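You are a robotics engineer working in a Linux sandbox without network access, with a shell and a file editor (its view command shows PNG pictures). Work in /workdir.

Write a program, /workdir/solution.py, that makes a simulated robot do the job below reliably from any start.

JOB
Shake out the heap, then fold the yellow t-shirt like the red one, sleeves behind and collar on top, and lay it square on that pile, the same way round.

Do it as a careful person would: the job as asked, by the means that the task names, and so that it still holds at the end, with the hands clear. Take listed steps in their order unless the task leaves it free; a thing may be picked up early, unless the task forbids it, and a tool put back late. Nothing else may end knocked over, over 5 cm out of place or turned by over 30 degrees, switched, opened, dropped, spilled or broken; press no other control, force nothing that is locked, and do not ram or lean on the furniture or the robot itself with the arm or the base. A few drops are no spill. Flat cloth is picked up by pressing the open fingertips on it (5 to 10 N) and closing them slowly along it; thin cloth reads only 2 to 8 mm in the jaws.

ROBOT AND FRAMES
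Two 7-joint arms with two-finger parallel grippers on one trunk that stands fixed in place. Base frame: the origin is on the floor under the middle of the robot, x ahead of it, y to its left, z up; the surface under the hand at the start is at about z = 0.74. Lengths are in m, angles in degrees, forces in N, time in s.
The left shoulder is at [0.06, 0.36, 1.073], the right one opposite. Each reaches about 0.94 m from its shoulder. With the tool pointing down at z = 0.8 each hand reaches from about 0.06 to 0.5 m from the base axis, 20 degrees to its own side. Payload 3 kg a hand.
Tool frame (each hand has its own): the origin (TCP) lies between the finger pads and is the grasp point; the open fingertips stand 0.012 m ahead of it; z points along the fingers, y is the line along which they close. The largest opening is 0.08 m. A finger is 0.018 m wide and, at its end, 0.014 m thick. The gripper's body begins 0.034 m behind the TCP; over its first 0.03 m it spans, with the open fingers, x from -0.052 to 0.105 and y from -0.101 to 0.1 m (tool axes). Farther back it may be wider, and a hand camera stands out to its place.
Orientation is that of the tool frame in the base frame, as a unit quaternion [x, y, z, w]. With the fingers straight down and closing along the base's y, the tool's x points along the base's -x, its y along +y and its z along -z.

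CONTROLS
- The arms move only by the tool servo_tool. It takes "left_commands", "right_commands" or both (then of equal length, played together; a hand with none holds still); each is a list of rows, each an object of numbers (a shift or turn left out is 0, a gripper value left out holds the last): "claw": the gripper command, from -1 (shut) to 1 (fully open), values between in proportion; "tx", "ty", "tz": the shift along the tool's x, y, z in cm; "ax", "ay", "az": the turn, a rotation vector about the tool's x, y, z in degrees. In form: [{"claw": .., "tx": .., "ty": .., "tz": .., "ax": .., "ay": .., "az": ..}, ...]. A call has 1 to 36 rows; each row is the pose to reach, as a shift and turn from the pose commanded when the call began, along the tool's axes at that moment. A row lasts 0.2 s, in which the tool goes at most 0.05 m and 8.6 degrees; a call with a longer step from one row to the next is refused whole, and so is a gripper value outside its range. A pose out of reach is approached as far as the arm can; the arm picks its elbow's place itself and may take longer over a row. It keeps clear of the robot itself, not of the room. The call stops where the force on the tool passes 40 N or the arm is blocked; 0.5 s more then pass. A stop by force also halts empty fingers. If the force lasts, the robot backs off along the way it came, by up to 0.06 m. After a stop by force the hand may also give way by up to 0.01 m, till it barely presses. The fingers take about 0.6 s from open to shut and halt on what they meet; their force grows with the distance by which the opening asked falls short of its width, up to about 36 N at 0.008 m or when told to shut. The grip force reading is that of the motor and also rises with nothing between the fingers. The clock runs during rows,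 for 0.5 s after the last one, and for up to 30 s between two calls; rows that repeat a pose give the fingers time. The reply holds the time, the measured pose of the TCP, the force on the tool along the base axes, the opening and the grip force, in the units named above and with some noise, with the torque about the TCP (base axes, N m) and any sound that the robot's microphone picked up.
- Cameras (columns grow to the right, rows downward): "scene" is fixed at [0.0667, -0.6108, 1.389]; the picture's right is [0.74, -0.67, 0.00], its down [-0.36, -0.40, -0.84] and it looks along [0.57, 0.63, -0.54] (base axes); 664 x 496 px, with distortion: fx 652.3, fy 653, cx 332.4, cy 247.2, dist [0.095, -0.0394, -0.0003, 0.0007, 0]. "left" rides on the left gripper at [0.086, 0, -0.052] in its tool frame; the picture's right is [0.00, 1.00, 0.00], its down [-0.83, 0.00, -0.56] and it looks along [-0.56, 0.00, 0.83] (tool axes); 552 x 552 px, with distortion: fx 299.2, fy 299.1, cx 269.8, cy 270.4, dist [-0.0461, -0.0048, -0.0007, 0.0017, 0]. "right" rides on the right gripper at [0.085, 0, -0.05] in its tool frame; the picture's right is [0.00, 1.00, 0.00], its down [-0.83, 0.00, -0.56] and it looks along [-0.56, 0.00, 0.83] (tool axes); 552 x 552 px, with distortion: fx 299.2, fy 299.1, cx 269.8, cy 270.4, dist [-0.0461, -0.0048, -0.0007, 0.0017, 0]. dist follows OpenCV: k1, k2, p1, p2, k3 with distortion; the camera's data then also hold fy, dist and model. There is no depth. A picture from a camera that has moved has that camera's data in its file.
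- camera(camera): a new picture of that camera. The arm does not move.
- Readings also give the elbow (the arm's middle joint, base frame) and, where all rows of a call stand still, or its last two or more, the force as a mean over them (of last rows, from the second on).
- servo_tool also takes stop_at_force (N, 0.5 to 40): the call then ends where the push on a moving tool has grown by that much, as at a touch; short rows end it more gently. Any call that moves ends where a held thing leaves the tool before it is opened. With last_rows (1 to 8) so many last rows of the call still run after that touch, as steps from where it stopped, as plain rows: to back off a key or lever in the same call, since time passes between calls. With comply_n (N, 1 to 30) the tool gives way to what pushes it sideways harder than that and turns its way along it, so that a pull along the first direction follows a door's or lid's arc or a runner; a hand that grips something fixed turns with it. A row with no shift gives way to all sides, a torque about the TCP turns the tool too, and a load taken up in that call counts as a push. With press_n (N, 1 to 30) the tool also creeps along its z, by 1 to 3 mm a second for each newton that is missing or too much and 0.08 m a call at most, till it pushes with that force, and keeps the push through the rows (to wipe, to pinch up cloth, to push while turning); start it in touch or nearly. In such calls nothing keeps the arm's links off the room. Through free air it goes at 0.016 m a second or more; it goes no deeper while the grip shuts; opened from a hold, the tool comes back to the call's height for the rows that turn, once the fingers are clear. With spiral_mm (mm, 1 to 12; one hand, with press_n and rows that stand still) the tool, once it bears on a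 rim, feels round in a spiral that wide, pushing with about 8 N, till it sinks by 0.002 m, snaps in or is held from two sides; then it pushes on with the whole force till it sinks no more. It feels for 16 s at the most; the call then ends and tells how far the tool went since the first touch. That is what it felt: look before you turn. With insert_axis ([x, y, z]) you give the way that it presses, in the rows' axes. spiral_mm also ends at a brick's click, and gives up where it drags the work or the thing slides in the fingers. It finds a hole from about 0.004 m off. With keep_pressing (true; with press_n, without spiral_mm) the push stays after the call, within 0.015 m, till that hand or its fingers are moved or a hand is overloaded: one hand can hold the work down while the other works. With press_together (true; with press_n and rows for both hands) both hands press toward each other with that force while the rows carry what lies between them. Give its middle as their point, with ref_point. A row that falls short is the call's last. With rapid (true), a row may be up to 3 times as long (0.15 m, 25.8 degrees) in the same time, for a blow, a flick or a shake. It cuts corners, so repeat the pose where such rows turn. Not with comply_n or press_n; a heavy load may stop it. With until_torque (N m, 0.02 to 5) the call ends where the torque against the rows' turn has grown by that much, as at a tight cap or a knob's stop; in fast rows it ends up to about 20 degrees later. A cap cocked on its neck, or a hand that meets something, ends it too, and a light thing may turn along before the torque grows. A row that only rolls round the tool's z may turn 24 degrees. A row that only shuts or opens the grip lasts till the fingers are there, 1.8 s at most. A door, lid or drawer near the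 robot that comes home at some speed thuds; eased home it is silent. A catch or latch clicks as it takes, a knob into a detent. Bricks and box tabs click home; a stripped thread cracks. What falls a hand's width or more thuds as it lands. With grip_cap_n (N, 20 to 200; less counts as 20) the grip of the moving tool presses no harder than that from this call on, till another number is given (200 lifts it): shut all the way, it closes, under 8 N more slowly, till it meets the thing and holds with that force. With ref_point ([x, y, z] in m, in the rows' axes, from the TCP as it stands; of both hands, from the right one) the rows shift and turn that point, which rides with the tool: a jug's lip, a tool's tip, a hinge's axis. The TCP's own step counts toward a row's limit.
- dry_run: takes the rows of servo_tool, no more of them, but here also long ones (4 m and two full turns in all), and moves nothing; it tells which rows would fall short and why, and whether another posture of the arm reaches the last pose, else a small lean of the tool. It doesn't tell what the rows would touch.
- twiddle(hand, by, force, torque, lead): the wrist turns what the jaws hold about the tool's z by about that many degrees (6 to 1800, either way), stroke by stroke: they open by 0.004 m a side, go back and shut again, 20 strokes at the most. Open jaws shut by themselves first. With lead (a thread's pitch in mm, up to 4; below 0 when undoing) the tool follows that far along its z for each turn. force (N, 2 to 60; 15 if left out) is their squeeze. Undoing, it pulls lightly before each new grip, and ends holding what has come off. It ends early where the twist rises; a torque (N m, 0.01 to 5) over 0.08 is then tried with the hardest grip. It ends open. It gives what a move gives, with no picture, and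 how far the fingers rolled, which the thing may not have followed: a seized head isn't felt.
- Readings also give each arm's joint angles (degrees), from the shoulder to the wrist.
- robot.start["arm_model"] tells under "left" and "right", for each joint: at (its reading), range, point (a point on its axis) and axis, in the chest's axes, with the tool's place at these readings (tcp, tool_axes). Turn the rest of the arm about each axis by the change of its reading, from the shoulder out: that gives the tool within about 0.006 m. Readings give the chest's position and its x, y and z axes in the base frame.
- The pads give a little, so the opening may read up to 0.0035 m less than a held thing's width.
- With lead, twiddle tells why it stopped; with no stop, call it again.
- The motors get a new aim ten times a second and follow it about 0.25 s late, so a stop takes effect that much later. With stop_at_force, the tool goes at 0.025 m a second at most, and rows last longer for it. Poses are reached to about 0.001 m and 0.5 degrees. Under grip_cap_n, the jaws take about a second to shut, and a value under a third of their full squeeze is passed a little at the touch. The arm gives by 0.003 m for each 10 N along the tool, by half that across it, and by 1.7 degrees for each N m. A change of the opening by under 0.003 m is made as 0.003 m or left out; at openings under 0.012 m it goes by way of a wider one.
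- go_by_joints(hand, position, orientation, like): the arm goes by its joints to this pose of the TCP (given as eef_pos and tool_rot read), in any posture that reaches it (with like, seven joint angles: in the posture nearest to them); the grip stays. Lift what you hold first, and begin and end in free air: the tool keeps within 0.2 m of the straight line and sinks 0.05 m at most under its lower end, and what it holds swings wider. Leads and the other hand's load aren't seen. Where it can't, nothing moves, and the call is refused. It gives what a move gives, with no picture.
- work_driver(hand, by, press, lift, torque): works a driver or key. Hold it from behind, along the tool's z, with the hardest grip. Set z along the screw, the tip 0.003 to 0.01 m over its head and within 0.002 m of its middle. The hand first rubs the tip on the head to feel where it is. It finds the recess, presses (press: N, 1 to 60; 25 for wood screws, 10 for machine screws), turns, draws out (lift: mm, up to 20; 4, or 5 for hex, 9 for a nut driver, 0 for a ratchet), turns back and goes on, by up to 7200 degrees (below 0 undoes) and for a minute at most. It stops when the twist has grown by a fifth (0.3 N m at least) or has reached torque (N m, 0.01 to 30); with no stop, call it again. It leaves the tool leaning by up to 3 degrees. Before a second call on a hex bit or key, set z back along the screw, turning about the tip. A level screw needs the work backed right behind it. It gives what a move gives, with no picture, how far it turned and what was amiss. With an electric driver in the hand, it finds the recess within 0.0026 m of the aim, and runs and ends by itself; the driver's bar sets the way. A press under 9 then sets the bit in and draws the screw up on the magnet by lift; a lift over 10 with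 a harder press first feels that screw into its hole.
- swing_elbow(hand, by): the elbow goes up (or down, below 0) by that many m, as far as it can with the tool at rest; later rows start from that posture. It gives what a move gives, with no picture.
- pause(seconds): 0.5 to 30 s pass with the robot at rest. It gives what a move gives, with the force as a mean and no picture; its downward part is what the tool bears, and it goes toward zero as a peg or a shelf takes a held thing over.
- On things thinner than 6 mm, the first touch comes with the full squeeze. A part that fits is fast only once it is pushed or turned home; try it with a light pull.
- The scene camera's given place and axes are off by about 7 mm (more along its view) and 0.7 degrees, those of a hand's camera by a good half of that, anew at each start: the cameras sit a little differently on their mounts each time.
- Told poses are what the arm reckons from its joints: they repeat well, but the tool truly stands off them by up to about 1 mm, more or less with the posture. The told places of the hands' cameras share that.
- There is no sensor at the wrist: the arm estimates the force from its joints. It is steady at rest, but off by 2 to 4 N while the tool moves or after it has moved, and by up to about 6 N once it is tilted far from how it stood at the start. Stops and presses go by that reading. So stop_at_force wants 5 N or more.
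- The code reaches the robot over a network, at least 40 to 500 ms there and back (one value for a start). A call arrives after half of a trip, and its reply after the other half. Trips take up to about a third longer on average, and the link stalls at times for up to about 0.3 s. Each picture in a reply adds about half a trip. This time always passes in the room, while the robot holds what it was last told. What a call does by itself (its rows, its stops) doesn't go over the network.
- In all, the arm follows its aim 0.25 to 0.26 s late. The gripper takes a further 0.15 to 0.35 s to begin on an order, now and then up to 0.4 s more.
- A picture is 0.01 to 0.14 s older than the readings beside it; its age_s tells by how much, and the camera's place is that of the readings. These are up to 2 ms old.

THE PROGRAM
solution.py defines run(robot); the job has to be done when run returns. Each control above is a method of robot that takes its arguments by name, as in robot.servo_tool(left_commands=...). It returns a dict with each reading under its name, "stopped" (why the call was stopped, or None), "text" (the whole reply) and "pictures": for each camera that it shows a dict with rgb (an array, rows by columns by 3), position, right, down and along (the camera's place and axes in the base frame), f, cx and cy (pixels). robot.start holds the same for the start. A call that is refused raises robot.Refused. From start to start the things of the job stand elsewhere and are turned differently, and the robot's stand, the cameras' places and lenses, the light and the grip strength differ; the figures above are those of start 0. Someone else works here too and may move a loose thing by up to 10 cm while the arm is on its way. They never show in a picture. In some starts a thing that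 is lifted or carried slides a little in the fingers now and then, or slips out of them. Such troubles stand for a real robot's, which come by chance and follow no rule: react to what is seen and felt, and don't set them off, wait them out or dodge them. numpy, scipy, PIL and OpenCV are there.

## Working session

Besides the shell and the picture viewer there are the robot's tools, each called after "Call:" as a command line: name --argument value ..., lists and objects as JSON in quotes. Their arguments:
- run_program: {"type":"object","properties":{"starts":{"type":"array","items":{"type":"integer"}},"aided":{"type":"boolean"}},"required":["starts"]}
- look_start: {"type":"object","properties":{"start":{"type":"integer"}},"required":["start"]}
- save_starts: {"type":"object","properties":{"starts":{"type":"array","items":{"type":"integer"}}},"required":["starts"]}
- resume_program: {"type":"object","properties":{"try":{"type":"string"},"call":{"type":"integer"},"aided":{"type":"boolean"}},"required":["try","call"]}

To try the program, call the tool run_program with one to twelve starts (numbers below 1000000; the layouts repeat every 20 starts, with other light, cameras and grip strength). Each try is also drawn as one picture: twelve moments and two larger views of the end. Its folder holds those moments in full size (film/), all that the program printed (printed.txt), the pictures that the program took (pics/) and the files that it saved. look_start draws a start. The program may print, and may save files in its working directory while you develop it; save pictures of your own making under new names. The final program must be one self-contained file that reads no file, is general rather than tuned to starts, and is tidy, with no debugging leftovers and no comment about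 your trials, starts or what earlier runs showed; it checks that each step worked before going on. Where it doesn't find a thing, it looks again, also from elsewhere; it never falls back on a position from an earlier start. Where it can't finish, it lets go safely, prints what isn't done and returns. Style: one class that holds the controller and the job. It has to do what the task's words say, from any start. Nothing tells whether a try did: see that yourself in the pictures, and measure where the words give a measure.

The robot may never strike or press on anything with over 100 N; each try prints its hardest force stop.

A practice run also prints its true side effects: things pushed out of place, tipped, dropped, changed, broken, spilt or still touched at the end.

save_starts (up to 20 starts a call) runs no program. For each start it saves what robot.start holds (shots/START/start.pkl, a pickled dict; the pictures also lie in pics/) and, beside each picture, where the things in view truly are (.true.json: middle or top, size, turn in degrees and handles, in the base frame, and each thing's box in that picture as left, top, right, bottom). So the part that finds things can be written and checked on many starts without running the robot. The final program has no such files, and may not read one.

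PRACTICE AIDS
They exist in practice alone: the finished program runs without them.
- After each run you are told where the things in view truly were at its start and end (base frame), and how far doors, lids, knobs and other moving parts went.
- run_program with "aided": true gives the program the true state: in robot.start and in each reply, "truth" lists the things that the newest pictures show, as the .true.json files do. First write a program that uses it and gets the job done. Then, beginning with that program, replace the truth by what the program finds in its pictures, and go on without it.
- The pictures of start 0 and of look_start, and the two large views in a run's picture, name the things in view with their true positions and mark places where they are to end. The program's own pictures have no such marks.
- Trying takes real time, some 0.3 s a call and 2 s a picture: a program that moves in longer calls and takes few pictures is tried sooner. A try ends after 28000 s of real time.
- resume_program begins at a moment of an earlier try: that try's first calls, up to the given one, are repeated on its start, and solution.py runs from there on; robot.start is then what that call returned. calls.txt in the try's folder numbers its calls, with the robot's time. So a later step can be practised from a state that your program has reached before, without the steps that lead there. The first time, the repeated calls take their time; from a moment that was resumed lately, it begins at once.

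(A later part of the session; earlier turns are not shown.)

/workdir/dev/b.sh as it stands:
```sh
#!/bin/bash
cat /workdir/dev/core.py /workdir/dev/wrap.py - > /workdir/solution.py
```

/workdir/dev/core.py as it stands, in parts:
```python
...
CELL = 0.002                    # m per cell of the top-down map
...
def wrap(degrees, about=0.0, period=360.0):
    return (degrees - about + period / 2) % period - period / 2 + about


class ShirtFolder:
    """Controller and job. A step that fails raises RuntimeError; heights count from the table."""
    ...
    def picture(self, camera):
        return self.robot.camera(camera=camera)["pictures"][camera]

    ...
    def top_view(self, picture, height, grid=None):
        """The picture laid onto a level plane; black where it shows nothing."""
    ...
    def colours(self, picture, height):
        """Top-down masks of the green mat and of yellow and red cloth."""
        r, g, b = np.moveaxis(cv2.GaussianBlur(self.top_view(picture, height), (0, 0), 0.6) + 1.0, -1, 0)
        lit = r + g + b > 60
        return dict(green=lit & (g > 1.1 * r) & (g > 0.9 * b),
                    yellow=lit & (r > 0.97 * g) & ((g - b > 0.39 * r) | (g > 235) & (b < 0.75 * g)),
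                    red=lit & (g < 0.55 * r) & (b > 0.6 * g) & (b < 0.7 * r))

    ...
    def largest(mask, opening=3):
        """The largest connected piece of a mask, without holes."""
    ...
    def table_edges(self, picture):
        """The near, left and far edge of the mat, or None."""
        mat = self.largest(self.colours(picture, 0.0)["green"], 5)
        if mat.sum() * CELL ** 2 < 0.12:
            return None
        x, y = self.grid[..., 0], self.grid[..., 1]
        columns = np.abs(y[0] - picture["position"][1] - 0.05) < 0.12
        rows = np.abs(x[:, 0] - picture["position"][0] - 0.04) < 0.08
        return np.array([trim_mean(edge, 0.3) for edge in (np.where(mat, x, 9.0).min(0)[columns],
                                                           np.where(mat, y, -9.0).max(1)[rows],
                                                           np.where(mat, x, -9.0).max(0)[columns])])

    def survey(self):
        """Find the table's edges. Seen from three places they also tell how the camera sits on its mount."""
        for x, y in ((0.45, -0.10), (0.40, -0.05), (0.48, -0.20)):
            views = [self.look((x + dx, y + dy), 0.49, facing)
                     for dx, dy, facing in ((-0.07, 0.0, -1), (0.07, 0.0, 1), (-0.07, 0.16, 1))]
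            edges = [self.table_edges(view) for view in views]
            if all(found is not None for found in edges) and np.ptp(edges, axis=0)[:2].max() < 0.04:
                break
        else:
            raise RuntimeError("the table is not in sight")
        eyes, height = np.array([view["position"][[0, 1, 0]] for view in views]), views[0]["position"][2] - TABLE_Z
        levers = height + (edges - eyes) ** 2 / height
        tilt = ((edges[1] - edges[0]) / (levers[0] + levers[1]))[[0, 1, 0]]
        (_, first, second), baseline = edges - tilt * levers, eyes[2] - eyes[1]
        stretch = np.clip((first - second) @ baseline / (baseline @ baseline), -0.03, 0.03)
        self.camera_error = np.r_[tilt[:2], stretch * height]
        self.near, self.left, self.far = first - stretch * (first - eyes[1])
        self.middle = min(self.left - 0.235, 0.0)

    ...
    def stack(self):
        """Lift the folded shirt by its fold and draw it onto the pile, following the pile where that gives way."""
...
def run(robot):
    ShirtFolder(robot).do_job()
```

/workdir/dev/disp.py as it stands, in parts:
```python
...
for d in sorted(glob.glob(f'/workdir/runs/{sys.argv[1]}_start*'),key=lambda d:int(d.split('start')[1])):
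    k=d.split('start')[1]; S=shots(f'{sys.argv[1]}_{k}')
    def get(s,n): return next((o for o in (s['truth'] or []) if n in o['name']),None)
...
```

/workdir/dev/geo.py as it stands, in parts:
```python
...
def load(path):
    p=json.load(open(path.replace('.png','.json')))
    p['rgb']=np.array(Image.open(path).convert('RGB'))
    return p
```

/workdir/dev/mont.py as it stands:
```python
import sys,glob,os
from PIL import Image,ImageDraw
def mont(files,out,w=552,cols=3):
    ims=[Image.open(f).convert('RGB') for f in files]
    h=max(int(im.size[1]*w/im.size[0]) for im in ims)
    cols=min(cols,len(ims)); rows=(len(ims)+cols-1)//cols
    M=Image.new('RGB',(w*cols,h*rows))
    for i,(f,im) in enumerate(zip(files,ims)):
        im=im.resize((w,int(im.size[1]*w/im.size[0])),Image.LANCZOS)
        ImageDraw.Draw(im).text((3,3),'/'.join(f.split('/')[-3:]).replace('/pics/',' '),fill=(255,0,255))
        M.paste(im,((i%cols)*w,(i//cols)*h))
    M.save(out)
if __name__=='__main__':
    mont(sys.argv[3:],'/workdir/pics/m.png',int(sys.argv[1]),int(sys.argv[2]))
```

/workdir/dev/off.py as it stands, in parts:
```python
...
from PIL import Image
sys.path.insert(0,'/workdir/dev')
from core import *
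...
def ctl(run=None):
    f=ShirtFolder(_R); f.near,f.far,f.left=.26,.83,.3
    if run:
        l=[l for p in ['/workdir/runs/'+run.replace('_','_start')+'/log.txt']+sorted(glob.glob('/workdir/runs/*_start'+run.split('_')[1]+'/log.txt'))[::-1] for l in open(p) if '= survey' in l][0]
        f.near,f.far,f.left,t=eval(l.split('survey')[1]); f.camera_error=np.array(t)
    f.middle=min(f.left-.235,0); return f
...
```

```bash
cd /workdir; cp dev/core.py solution.py; cp dev/core.py dev/core6.py
```

```text
(no output)
```

Call:
run_program --starts '[112,113,114,115,116,117,118,119,120,121,122,123]'

```text
start 112: the program ran to its end; ended at 297 s after 153 calls; force stops 0; side effects: none; picture: runs/042_start112/film.png
truly, at the start (base frame, m): yellow t-shirt middle [0.474, -0.149, 0.772], its own corners (two of the hem, then the upper outer ends) [[0.553, -0.144, 0.741], [0.481, -0.154, 0.741], [0.425, -0.051, 0.741], [0.529, -0.226, 0.741]], the middle of its top edge [0.39, -0.127, 0.745], 20% lying open; folded red t-shirt middle [0.448, -0.468, 0.771], turned -93.0 degrees; folded blue t-shirt middle [0.458, -0.468, 0.75], turned -96.0 degrees; green washing tub middle [0.726, -0.511, 0.782], turned -88.0 degrees
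truly, at the end (base frame, m): yellow t-shirt middle [0.427, -0.466, 0.794], its own corners (two of the hem, then the upper outer ends) [[0.488, -0.475, 0.792], [0.502, -0.492, 0.79], [0.439, -0.446, 0.796], [0.471, -0.479, 0.796]], the middle of its top edge [0.546, -0.479, 0.783], 29% lying open; folded red t-shirt middle [0.433, -0.461, 0.771], turned -95.0 degrees; folded blue t-shirt middle [0.44, -0.465, 0.75], turned -95.0 degrees
Done: the yellow t-shirt lies folded on the pile.

start 113: the program ran to its end; ended at 967 s after 435 calls; force stops 0; side effects: none; picture: runs/042_start113/film.png
truly, at the start (base frame, m): yellow t-shirt middle [0.53, -0.081, 0.772], its own corners (two of the hem, then the upper outer ends) [[0.451, -0.086, 0.741], [0.523, -0.076, 0.741], [0.579, -0.179, 0.741], [0.475, -0.004, 0.741]], the middle of its top edge [0.614, -0.103, 0.745], 20% lying open; folded red t-shirt middle [0.464, -0.474, 0.771], turned -96.0 degrees; folded blue t-shirt middle [0.473, -0.477, 0.75], turned -99.0 degrees; green washing tub middle [0.773, -0.484, 0.782], turned -91.0 degrees
truly, at the end (base frame, m): yellow t-shirt middle [0.468, -0.454, 0.795], its own corners (two of the hem, then the upper outer ends) [[0.549, -0.457, 0.792], [0.537, -0.496, 0.79], [0.447, -0.493, 0.795], [0.504, -0.487, 0.808]], the middle of its top edge [0.573, -0.483, 0.783], 28% lying open; folded red t-shirt middle [0.476, -0.45, 0.771], turned -102.0 degrees; folded blue t-shirt middle [0.48, -0.457, 0.75], turned -101.0 degrees
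Trouble: the fold has not the size of the pile
Trouble: the fold has not the size of the pile
Done: the yellow t-shirt lies folded on the pile.

start 114: the program ran to its end; ended at 261 s after 135 calls; force stops 0; side effects: none; picture: runs/042_start114/film.png
truly, at the start (base frame, m): yellow t-shirt middle [0.48, -0.131, 0.772], its own corners (two of the hem, then the upper outer ends) [[0.401, -0.136, 0.741], [0.473, -0.126, 0.741], [0.529, -0.229, 0.741], [0.425, -0.054, 0.741]], the middle of its top edge [0.564, -0.153, 0.745], 20% lying open; folded red t-shirt middle [0.412, -0.573, 0.771], turned -99.0 degrees; folded blue t-shirt middle [0.422, -0.576, 0.75], turned -101.0 degrees; green washing tub middle [0.719, -0.531, 0.782], turned -89.0 degrees
truly, at the end (base frame, m): yellow t-shirt middle [0.407, -0.563, 0.793], its own corners (two of the hem, then the upper outer ends) [[0.479, -0.558, 0.79], [0.477, -0.6, 0.79], [0.45, -0.544, 0.79], [0.432, -0.615, 0.795]], the middle of its top edge [0.521, -0.572, 0.783], 29% lying open; folded red t-shirt middle [0.414, -0.566, 0.771], turned -100.0 degrees; folded blue t-shirt middle [0.421, -0.573, 0.75], turned -101.0 degrees
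Done: the yellow t-shirt lies folded on the pile.

start 115: the program ran to its end; ended at 351 s after 160 calls; force stops 1, the hardest at 40 N; side effects: none; picture: runs/042_start115/film.png
truly, at the start (base frame, m): yellow t-shirt middle [0.474, -0.199, 0.772], its own corners (two of the hem, then the upper outer ends) [[0.553, -0.194, 0.741], [0.481, -0.204, 0.741], [0.425, -0.101, 0.741], [0.529, -0.276, 0.741]], the middle of its top edge [0.39, -0.177, 0.745], 20% lying open; folded red t-shirt middle [0.451, -0.628, 0.771], turned -89.0 degrees; folded blue t-shirt middle [0.461, -0.624, 0.75], turned -91.0 degrees
truly, at the end (base frame, m): yellow t-shirt middle [0.437, -0.619, 0.794], its own corners (two of the hem, then the upper outer ends) [[0.514, -0.603, 0.794], [0.507, -0.672, 0.795], [0.447, -0.646, 0.787], [0.49, -0.616, 0.794]], the middle of its top edge [0.552, -0.616, 0.783], 28% lying open; folded red t-shirt middle [0.444, -0.619, 0.771], turned -91.0 degrees; folded blue t-shirt middle [0.451, -0.62, 0.75], turned -91.0 degrees
Done: the yellow t-shirt lies folded on the pile.

start 116: the program ran to its end; ended at 344 s after 151 calls; force stops 0; side effects: none; picture: runs/042_start116/film.png
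truly, at the start (base frame, m): yellow t-shirt middle [0.524, -0.149, 0.772], its own corners (two of the hem, then the upper outer ends) [[0.603, -0.144, 0.741], [0.531, -0.154, 0.741], [0.475, -0.051, 0.741], [0.579, -0.226, 0.741]], the middle of its top edge [0.44, -0.127, 0.745], 20% lying open; folded red t-shirt middle [0.452, -0.527, 0.771], turned -89.0 degrees; folded blue t-shirt middle [0.462, -0.523, 0.75], turned -91.0 degrees
truly, at the end (base frame, m): yellow t-shirt middle [0.443, -0.52, 0.794], its own corners (two of the hem, then the upper outer ends) [[0.513, -0.523, 0.79], [0.517, -0.547, 0.79], [0.48, -0.538, 0.786], [0.475, -0.578, 0.799]], the middle of its top edge [0.56, -0.501, 0.783], 28% lying open; folded red t-shirt middle [0.452, -0.52, 0.771], turned -91.0 degrees; folded blue t-shirt middle [0.458, -0.521, 0.75], turned -92.0 degrees
Done: the yellow t-shirt lies folded on the pile.

start 117: the program ran to its end; ended at 144 s after 109 calls; force stops 0; side effects: none; picture: runs/042_start117/film.png
truly, at the start (base frame, m): yellow t-shirt middle [0.58, -0.13, 0.772], its own corners (two of the hem, then the upper outer ends) [[0.501, -0.135, 0.741], [0.573, -0.126, 0.741], [0.63, -0.229, 0.741], [0.525, -0.054, 0.741]], the middle of its top edge [0.664, -0.152, 0.745], 20% lying open; folded red t-shirt middle [0.517, -0.471, 0.771], turned -91.0 degrees; folded blue t-shirt middle [0.527, -0.469, 0.75], turned -93.0 degrees
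truly, at the end (base frame, m): yellow t-shirt middle [0.58, -0.13, 0.772], its own corners (two of the hem, then the upper outer ends) [[0.501, -0.135, 0.741], [0.573, -0.126, 0.741], [0.63, -0.229, 0.741], [0.525, -0.054, 0.741]], the middle of its top edge [0.664, -0.152, 0.745], 20% lying open; folded red t-shirt middle [0.517, -0.471, 0.771], turned -91.0 degrees; folded blue t-shirt middle [0.527, -0.469, 0.75], turned -93.0 degrees
Trouble: the table is not in sight
Trouble: the table is not in sight
Trouble: the table is not in sight
Trouble: the table is not in sight
Trouble: the table is not in sight
Not done: the yellow t-shirt does not lie neatly folded on the pile.
Trouble: the table is not in sight
Not done: the pile may not stand where it stood.

start 118: the program ran to its end; ended at 309 s after 154 calls; force stops 0; side effects: none; picture: runs/042_start118/film.png
truly, at the start (base frame, m): yellow t-shirt middle [0.474, -0.149, 0.772], its own corners (two of the hem, then the upper outer ends) [[0.553, -0.144, 0.741], [0.481, -0.154, 0.741], [0.425, -0.051, 0.741], [0.529, -0.226, 0.741]], the middle of its top edge [0.39, -0.127, 0.745], 20% lying open; folded red t-shirt middle [0.422, -0.563, 0.771], turned -87.0 degrees; folded blue t-shirt middle [0.433, -0.557, 0.75], turned -90.0 degrees; green washing tub middle [0.72, -0.531, 0.782], turned -90.0 degrees
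truly, at the end (base frame, m): yellow t-shirt middle [0.415, -0.562, 0.795], its own corners (two of the hem, then the upper outer ends) [[0.495, -0.543, 0.786], [0.465, -0.585, 0.791], [0.451, -0.606, 0.802], [0.434, -0.577, 0.786]], the middle of its top edge [0.524, -0.546, 0.783], 28% lying open; folded red t-shirt middle [0.419, -0.557, 0.771], turned -89.0 degrees; folded blue t-shirt middle [0.429, -0.555, 0.75], turned -89.0 degrees
Done: the yellow t-shirt lies folded on the pile.

start 119: the program ran to its end; ended at 367 s after 154 calls; force stops 0; side effects: none; picture: runs/042_start119/film.png
truly, at the start (base frame, m): yellow t-shirt middle [0.524, -0.199, 0.772], its own corners (two of the hem, then the upper outer ends) [[0.603, -0.194, 0.741], [0.531, -0.204, 0.741], [0.475, -0.101, 0.741], [0.579, -0.276, 0.741]], the middle of its top edge [0.44, -0.177, 0.745], 20% lying open; folded red t-shirt middle [0.481, -0.622, 0.771], turned -74.0 degrees; folded blue t-shirt middle [0.491, -0.61, 0.75], turned -77.0 degrees
truly, at the end (base frame, m): yellow t-shirt middle [0.468, -0.623, 0.794], its own corners (two of the hem, then the upper outer ends) [[0.531, -0.605, 0.789], [0.541, -0.618, 0.792], [0.495, -0.59, 0.8], [0.513, -0.649, 0.801]], the middle of its top edge [0.581, -0.598, 0.783], 28% lying open; folded red t-shirt middle [0.478, -0.617, 0.771], turned -75.0 degrees; folded blue t-shirt middle [0.486, -0.611, 0.75], turned -76.0 degrees
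Done: the yellow t-shirt lies folded on the pile.

start 120: the program ran to its end; ended at 246 s after 124 calls; force stops 0; side effects: none; picture: runs/042_start120/film.png
truly, at the start (base frame, m): yellow t-shirt middle [0.53, -0.131, 0.772], its own corners (two of the hem, then the upper outer ends) [[0.451, -0.136, 0.741], [0.523, -0.126, 0.741], [0.579, -0.229, 0.741], [0.475, -0.054, 0.741]], the middle of its top edge [0.614, -0.153, 0.745], 20% lying open; folded red t-shirt middle [0.483, -0.464, 0.771], turned -95.0 degrees; folded blue t-shirt middle [0.493, -0.466, 0.75], turned -98.0 degrees
truly, at the end (base frame, m): yellow t-shirt middle [0.464, -0.463, 0.793], its own corners (two of the hem, then the upper outer ends) [[0.53, -0.452, 0.789], [0.523, -0.495, 0.791], [0.515, -0.427, 0.791], [0.498, -0.502, 0.797]], the middle of its top edge [0.579, -0.484, 0.781], 29% lying open; folded red t-shirt middle [0.466, -0.459, 0.771], turned -96.0 degrees; folded blue t-shirt middle [0.474, -0.464, 0.75], turned -97.0 degrees
Done: the yellow t-shirt lies folded on the pile.

start 121: the program ran to its end; ended at 493 s after 233 calls; force stops 0; side effects: none; picture: runs/042_start121/film.png
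truly, at the start (base frame, m): yellow t-shirt middle [0.53, -0.081, 0.772], its own corners (two of the hem, then the upper outer ends) [[0.451, -0.086, 0.741], [0.523, -0.076, 0.741], [0.579, -0.179, 0.741], [0.475, -0.004, 0.741]], the middle of its top edge [0.614, -0.103, 0.745], 20% lying open; folded red t-shirt middle [0.472, -0.523, 0.771], turned -76.0 degrees; folded blue t-shirt middle [0.482, -0.511, 0.75], turned -79.0 degrees
truly, at the end (base frame, m): yellow t-shirt middle [0.471, -0.522, 0.795], its own corners (two of the hem, then the upper outer ends) [[0.536, -0.491, 0.788], [0.555, -0.52, 0.793], [0.489, -0.592, 0.799], [0.509, -0.448, 0.798]], the middle of its top edge [0.577, -0.512, 0.783], 28% lying open; folded red t-shirt middle [0.479, -0.515, 0.771], turned -78.0 degrees; folded blue t-shirt middle [0.488, -0.508, 0.75], turned -78.0 degrees; mug middle [0.17, -0.71, 0.847], turned 110.0 degrees
Trouble: the fold is not square
Done: the yellow t-shirt lies folded on the pile.

start 122: the program ran to its end; ended at 248 s after 125 calls; force stops 0; side effects: none; picture: runs/042_start122/film.png
truly, at the start (base frame, m): yellow t-shirt middle [0.48, -0.081, 0.772], its own corners (two of the hem, then the upper outer ends) [[0.401, -0.085, 0.741], [0.473, -0.076, 0.741], [0.529, -0.179, 0.741], [0.425, -0.004, 0.741]], the middle of its top edge [0.564, -0.102, 0.745], 20% lying open; folded red t-shirt middle [0.439, -0.422, 0.771], turned -76.0 degrees; folded blue t-shirt middle [0.449, -0.409, 0.75], turned -78.0 degrees; green washing tub middle [0.728, -0.49, 0.782], turned -89.0 degrees
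truly, at the end (base frame, m): yellow t-shirt middle [0.431, -0.419, 0.793], its own corners (two of the hem, then the upper outer ends) [[0.49, -0.383, 0.79], [0.514, -0.42, 0.79], [0.44, -0.379, 0.797], [0.479, -0.447, 0.796]], the middle of its top edge [0.542, -0.408, 0.783], 28% lying open; folded red t-shirt middle [0.442, -0.416, 0.771], turned -78.0 degrees; folded blue t-shirt middle [0.45, -0.408, 0.75], turned -78.0 degrees
Done: the yellow t-shirt lies folded on the pile.

start 123: the program ran to its end; ended at 246 s after 127 calls; force stops 0; side effects: none; picture: runs/042_start123/film.png
truly, at the start (base frame, m): yellow t-shirt middle [0.48, -0.131, 0.772], its own corners (two of the hem, then the upper outer ends) [[0.401, -0.135, 0.741], [0.473, -0.126, 0.741], [0.53, -0.229, 0.741], [0.425, -0.054, 0.741]], the middle of its top edge [0.564, -0.152, 0.745], 20% lying open; folded red t-shirt middle [0.417, -0.557, 0.771], turned -100.0 degrees; folded blue t-shirt middle [0.426, -0.559, 0.75], turned -103.0 degrees; green washing tub middle [0.727, -0.562, 0.782], turned -89.0 degrees
truly, at the end (base frame, m): yellow t-shirt middle [0.413, -0.547, 0.793], its own corners (two of the hem, then the upper outer ends) [[0.489, -0.525, 0.79], [0.475, -0.575, 0.79], [0.459, -0.528, 0.793], [0.441, -0.581, 0.799]], the middle of its top edge [0.525, -0.564, 0.783], 30% lying open; folded red t-shirt middle [0.421, -0.552, 0.771], turned -102.0 degrees; folded blue t-shirt middle [0.427, -0.557, 0.75], turned -102.0 degrees
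Done: the yellow t-shirt lies folded on the pile.
```

```bash
cd /workdir; ls runs/042_start117/pics | head -20; ls runs/042_start117; python dev/mont.py 480 3 $(ls runs/042_start117/pics/*.png | head -9); cat $(ls runs/042_start117/pics/*.json | sed -n 4p)
```

```text
000_left.json
000_left.png
000_right.json
000_right.png
000_scene.json
000_scene.png
002_right.json
002_right.png
005_right.json
005_right.png
007_right.json
007_right.png
009_right.json
009_right.png
012_right.json
012_right.png
014_right.json
014_right.png
016_right.json
016_right.png
calls.txt
film
film.png
pics
printed.txt
solution.py
{"position": [0.4502, -0.1, 1.3022], "right": [-0.0006, -1.0, -0.0036], "down": [-0.9438, -0.0006, 0.3305], "along": [-0.3304, 0.0036, -0.9438], "f": 299.2, "cx": 269.8, "cy": 270.4, "fy": 299.1, "dist": [-0.0461, -0.0048, -0.0007, 0.0017, 0], "model": "radial", "age_s": 0.054}
```

View /workdir/pics/m.png

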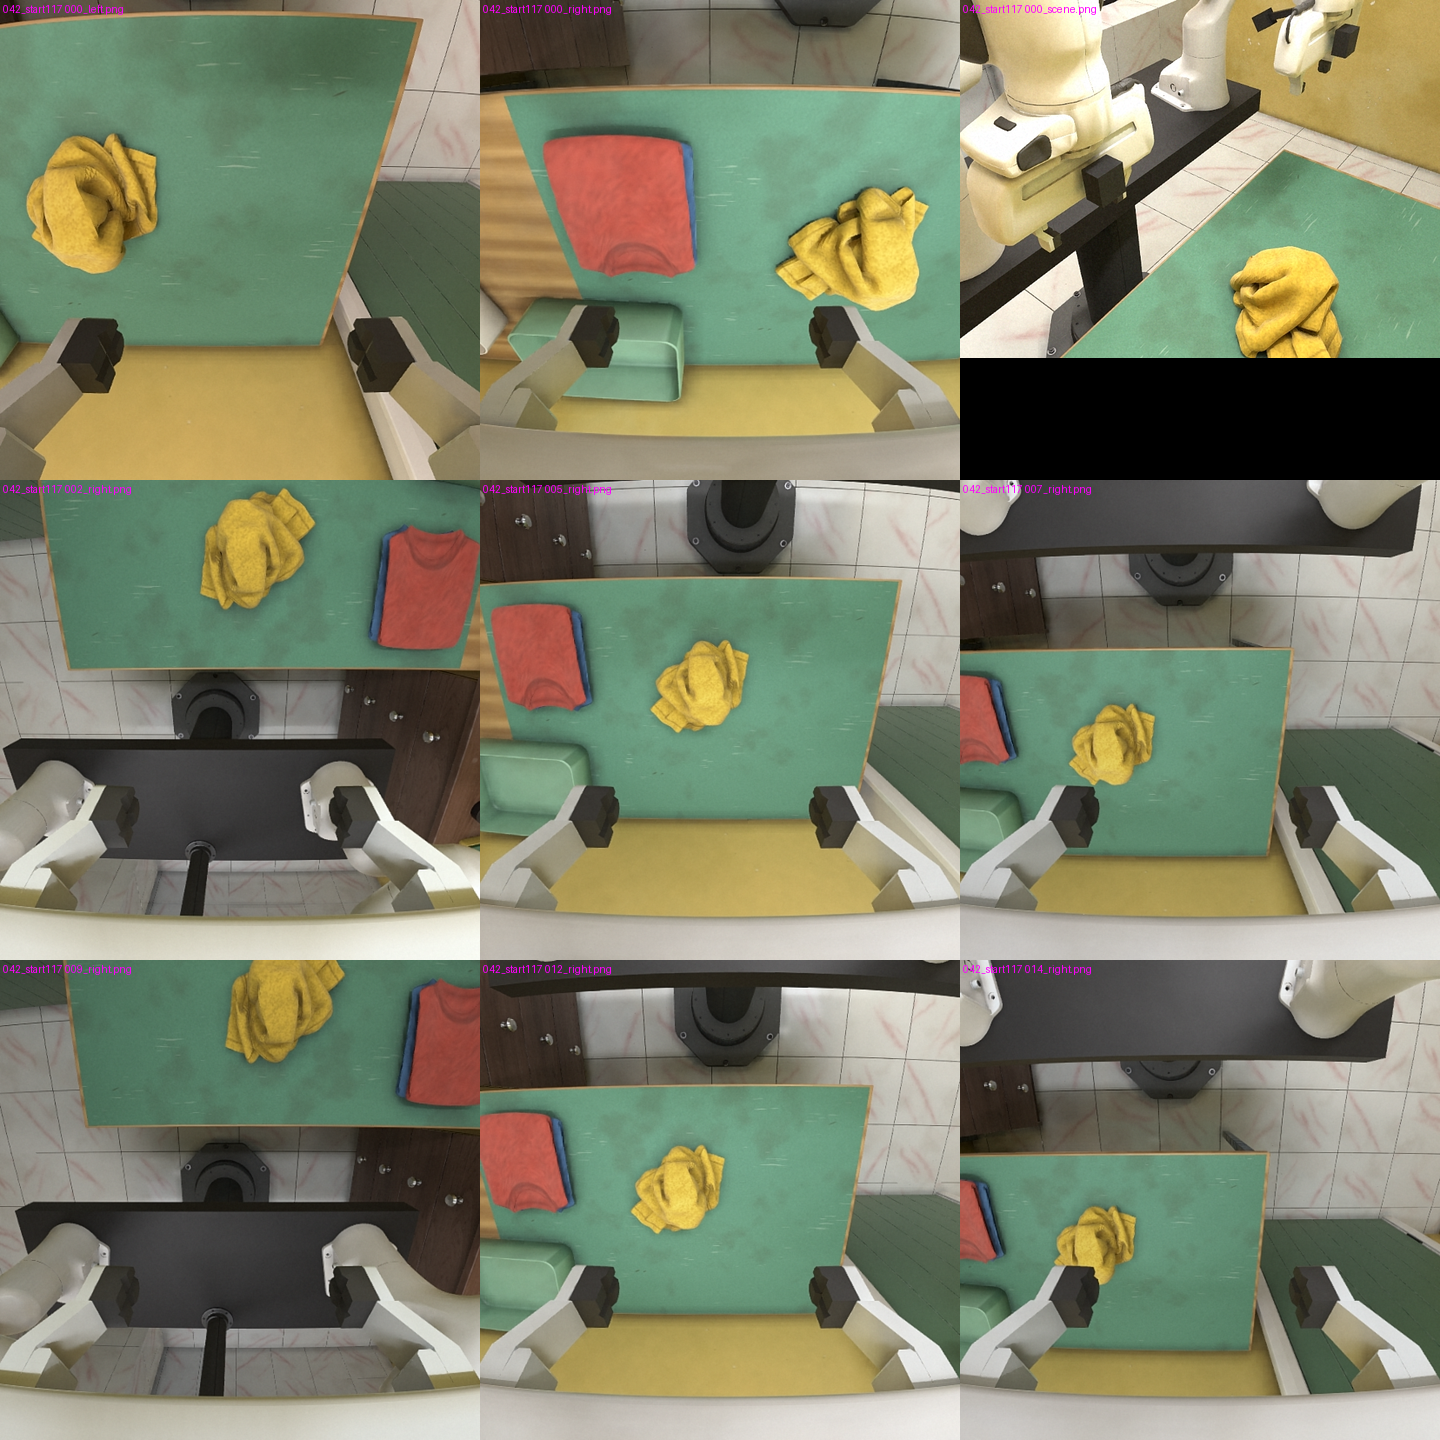

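```bash
cd /workdir; cat > dev/raw.py <<'E'
"""Pictures of a run without the logging wrap."""
import sys,json; sys.path.insert(0,'/workdir/dev')
from off import *
def pics(run):
    out=[]
    for p in sorted(glob.glob('/workdir/runs/'+run.replace('_','_start')+'/pics/*.png')):
        if '/000_' in p: continue
        d={k:(np.array(v) if isinstance(v,list) else v) for k,v in json.load(open(p[:-3]+'json')).items()}
        d['rgb']=np.array(Image.open(p).convert('RGB')); d['file']=p; d['n']=int(p.split('/')[-1].split('_')[0]); out.append(d)
    return out
def surveyed(run):
    """Controller after the survey, and the later pictures (right hand's looks corrected)."""
    P=pics(run); f=ShirtFolder(_R0); it=iter(P); f.look=lambda *a: next(it); f.survey(); rest=list(it)
    for p in rest:
        p['high']='right' in p['file'] and p['position'][2]>1.03 and p['down'][0]<-.8
        if p['high']: p['position']=p['position']-f.camera_error*np.r_[[p['position'][2]-.74]*2,1]
    return f,rest
import off; _R0=off._R
E
python - <<'E'
import sys; sys.path.insert(0,'/workdir/dev')
from raw import *
f=ctl()
for p in pics('042_117')[:9]:
    mat=f.largest(f.colours(p,0.0)['green'],5); print(p['n'],p['position'],round(mat.sum()*CELL**2,3),f.table_edges(p))
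for k in range(112,124):
    print(k,[round(f.largest(f.colours(p,0.0)['green'],5).sum()*CELL**2,3) for p in pics(f'042_{k}')[:3]],[f.table_edges(p).round(3).tolist() for p in pics(f'042_{k}')[:3] if f.table_edges(p) is not None])
E
```

```text
2 [ 0.4502 -0.1     1.3022] 0.25 [0.364      0.264      0.70216667]
5 [ 0.4502 -0.1003  1.3021] 0.517 [0.366     0.2628125 0.94     ]
7 [0.3091 0.0601 1.3023] 0.408 [ 0.364  -6.3945  0.94  ]
9 [ 0.3998 -0.05    1.3022] 0.177 [0.364 0.264 0.654]
12 [ 0.4007 -0.0507  1.302 ] 0.45 [0.36520833 0.262      0.94      ]
14 [0.2596 0.1107 1.3029] 0.352 [ 0.364 -9.     0.94 ]
16 [ 0.4811 -0.1993  1.3005] 0.329 [0.36491667 0.2631875  0.73541667]
19 [ 0.4803 -0.2003  1.3026] 0.534 [0.366 0.262 0.94 ]
21 [ 0.3385 -0.0405  1.3023] 0.436 [ 0.364     -1.7636875  0.94     ]
112 [np.float64(0.38), np.float64(0.478), np.float64(0.419)] [[0.266, 0.264, 0.702], [0.262, 0.262, 0.832], [0.26, 0.262, 0.828]]
113 [np.float64(0.311), np.float64(0.504), np.float64(0.46)] [[0.314, 0.312, 0.706], [0.314, 0.316, 0.89], [0.314, 0.316, 0.89]]
114 [np.float64(0.365), np.float64(0.521), np.float64(0.463)] [[0.26, 0.264, 0.702], [0.262, 0.266, 0.842], [0.263, 0.266, 0.844]]
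115 [np.float64(0.349), np.float64(0.496), np.float64(0.422)] [[0.266, 0.206, 0.703], [0.262, 0.222, 0.836], [0.26, 0.222, 0.834]]
116 [np.float64(0.307), np.float64(0.502), np.float64(0.437)] [[0.316, 0.264, 0.705], [0.308, 0.264, 0.888], [0.308, 0.264, 0.889]]
117 [np.float64(0.25), np.float64(0.517), np.float64(0.408)] [[0.364, 0.264, 0.702], [0.366, 0.263, 0.94], [0.364, -6.395, 0.94]]
118 [np.float64(0.361), np.float64(0.515), np.float64(0.459)] [[0.266, 0.268, 0.707], [0.26, 0.265, 0.838], [0.261, 0.264, 0.836]]
119 [np.float64(0.312), np.float64(0.508), np.float64(0.421)] [[0.318, 0.224, 0.704], [0.308, 0.216, 0.894], [0.31, 0.214, 0.896]]
120 [np.float64(0.345), np.float64(0.532), np.float64(0.423)] [[0.312, 0.268, 0.704], [0.314, 0.26, 0.89], [0.314, 0.262, 0.888]]
121 [np.float64(0.319), np.float64(0.507), np.float64(0.46)] [[0.314, 0.308, 0.704], [0.314, 0.316, 0.886], [0.314, 0.316, 0.884]]
122 [np.float64(0.346), np.float64(0.513), np.float64(0.455)] [[0.266, 0.31, 0.705], [0.26, 0.322, 0.842], [0.26, 0.32, 0.841]]
123 [np.float64(0.354), np.float64(0.498), np.float64(0.442)] [[0.266, 0.264, 0.706], [0.266, 0.258, 0.835], [0.264, 0.262, 0.832]]
```

```bash
cd /workdir; python - <<'E'
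p='/workdir/dev/core.py'; s=open(p).read()
a=s[s.index('        columns = np.abs(y[0] - picture["position"][1] - 0.05)'):s.index('    def survey(self):')]
b='''        columns = np.argsort(np.abs(y[0] - picture["position"][1] - 0.05) + ~mat.any(0))[:120]
        near = trim_mean(np.where(mat, x, 9.0).min(0)[columns], 0.3)
        far = trim_mean(np.where(mat, x, -9.0).max(0)[columns], 0.3)
        rows = np.argsort(np.abs(x[:, 0] - picture["position"][0] - 0.04) + (x[:, 0] < near + 0.01))[:80]
        return np.array([near, trim_mean(np.where(mat, y, -9.0).max(1)[rows], 0.3), far])

'''
open(p,'w').write(s.replace(a,b))
E
python - <<'E'
import sys; sys.path.insert(0,'/workdir/dev')
from raw import *
for k in range(112,124):
    f,r=surveyed(f'042_{k}'); print(k,np.round([f.near,f.far,f.left],3),f.camera_error.round(4),len(r))
E
cat > dev/seq2.py <<'E'
"""seq2.py run_start res per_row from to -> overviews of an unaided lane"""
import sys; sys.path.insert(0,'/workdir/dev')
from raw import *
res=float(sys.argv[2])/1000; W=.3; T=[]; per=int(sys.argv[3])
for spec in sys.argv[4:]:
    k,a,b=spec.split(':'); f,P=surveyed(f'{sys.argv[1]}_{k}')
    g=np.stack(np.meshgrid(np.arange(f.near+.55,f.near-.07,-res)[:int(.6/res)],np.arange(f.middle+W,f.middle-W-.01,-res)[:int(2*W/res)],indexing='ij'),-1)
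    for p in [p for p in P if p['high'] and p['position'][2]>1.28 and int(a)<=p['n']<=int(b)]:
        t=f.top_view(p,.008,g); t=(t*min(1.3,215/np.percentile(t[...,0],97))).clip(0,255).astype('u1'); cv2.putText(t,f"{k}:{p['n']}",(3,14),0,.5,(255,255,255),1); T.append(t)
while len(T)%per: T.append(T[0]*0)
Image.fromarray(np.vstack([np.hstack(T[i:i+per]) for i in range(0,len(T),per)])).save('/workdir/pics/m.png')
E
python dev/seq2.py 042 2.5 7 113:0:9999
```

```text
112 [0.262 0.838 0.267] [-0.0032 -0.0013 -0.0056] 34
113 [0.314 0.891 0.315] [ 0.      0.0023 -0.0008] 99
114 [0.262 0.839 0.263] [0.0016 0.0013 0.0029] 32
115 [0.262 0.843 0.217] [-0.0035  0.0107 -0.0059] 37
116 [0.313 0.891 0.261] [-0.007   0.0003  0.0047] 34
117 [0.364 0.942 0.266] [ 0.0017 -0.0007 -0.0045] 51
118 [0.264 0.84  0.265] [-0.0049 -0.0016  0.0028] 35
119 [0.316 0.893 0.214] [-0.0084 -0.0054  0.0109] 35
120 [0.312 0.892 0.267] [ 0.0017 -0.0052 -0.0045] 29
121 [0.313 0.889 0.315] [ 0.      0.0046 -0.0036] 52
122 [0.264 0.844 0.315] [-0.0048  0.0069  0.0015] 29
123 [0.262 0.843 0.268] [ 0.     -0.0038 -0.011 ] 30Traceback (most recent call last):
  File "/workdir/dev/seq2.py", line 11, in <module>
    Image.fromarray(np.vstack([np.hstack(T[i:i+per]) for i in range(0,len(T),per)])).save('/workdir/pics/m.png')
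                    ~~~~~~~~~^^^^^^^^^^^^^^^^^^^^^^^^^^^^^^^^^^^^^^^^^^^^^^^^^^^^^^
    return _nx.concatenate(arrs, 0, dtype=dtype, casting=casting)
           ~~~~~~~~~~~~~~~^^^^^^^^^^^^^^^^^^^^^^^^^^^^^^^^^^^^^^^
ValueError: need at least one array to concatenate
```

View /workdir/pics/m.png

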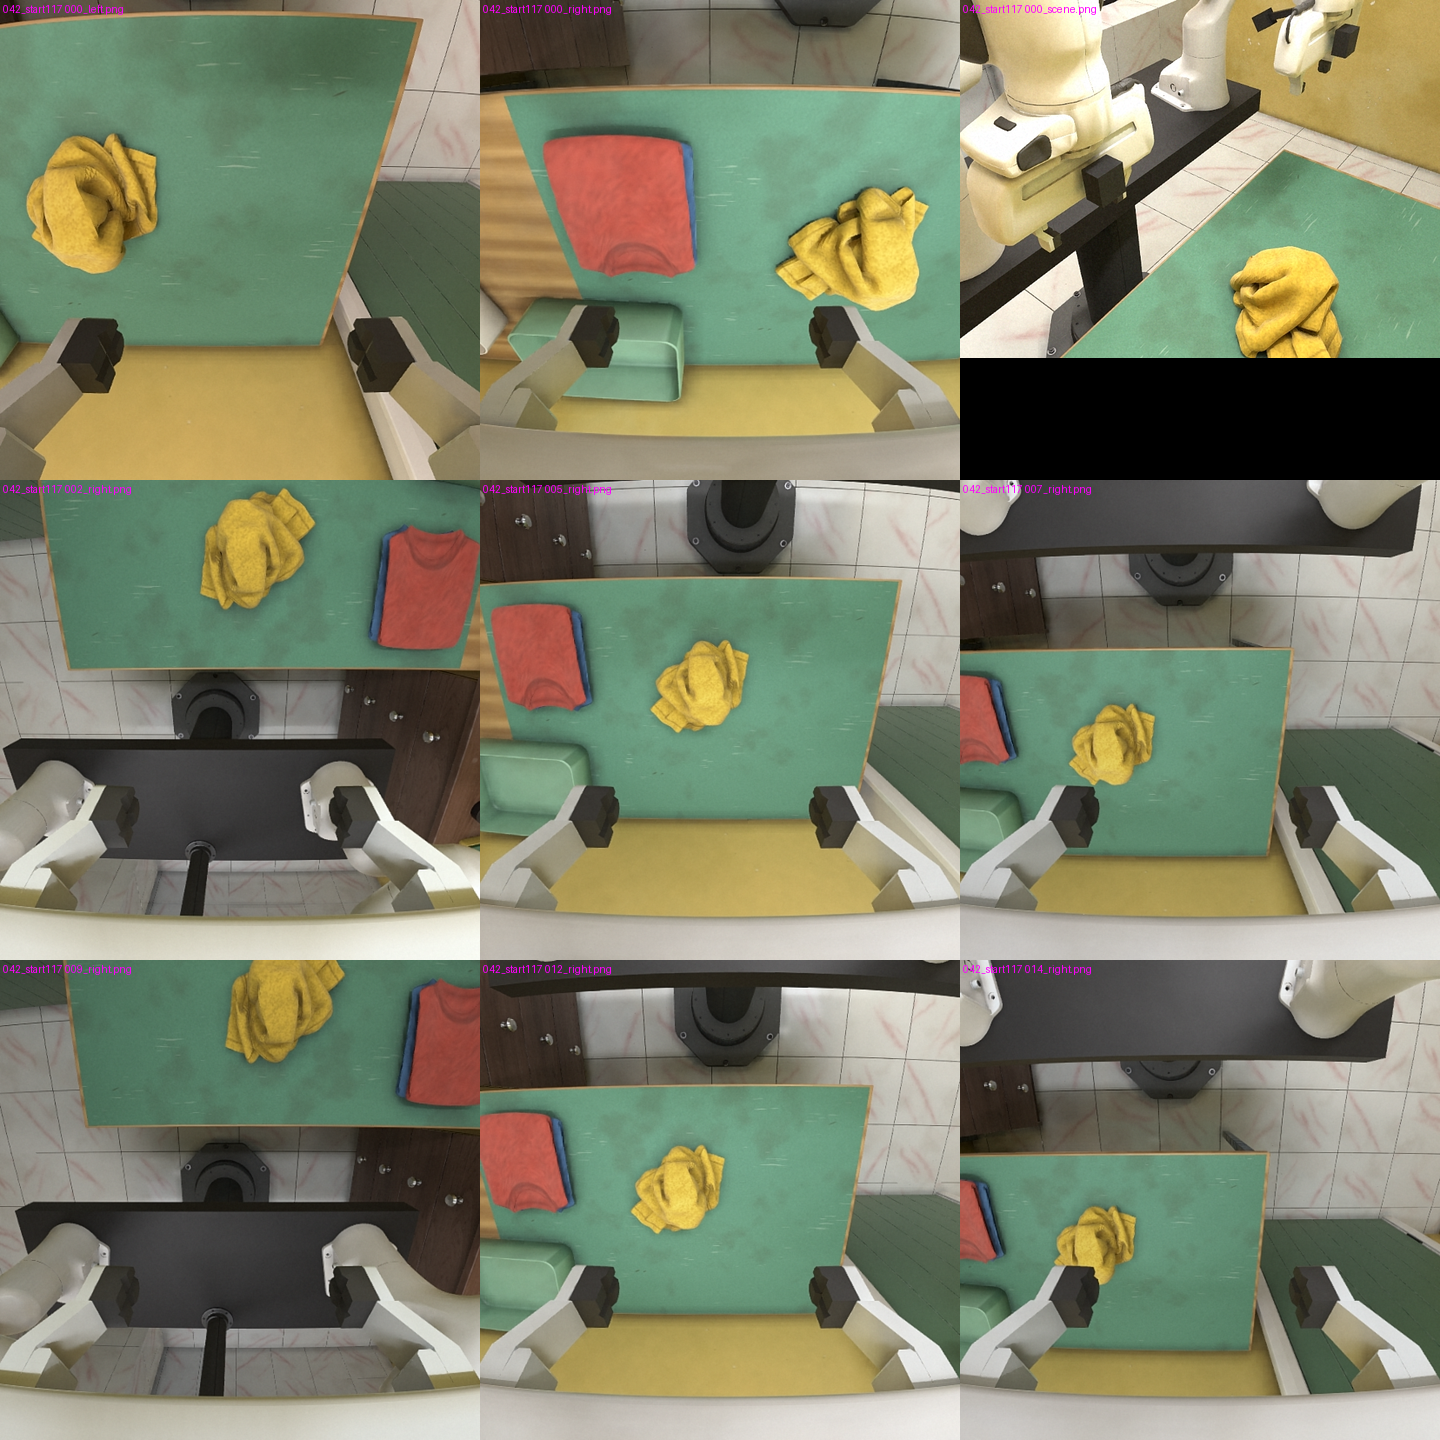

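```bash
cd /workdir; sed -i "s/p\['down'\]\[0\]<-.8/p['down'][0]>.8/" dev/raw.py; python dev/seq2.py 042 2.5 7 113:0:9999
```

```text
(no output)
```

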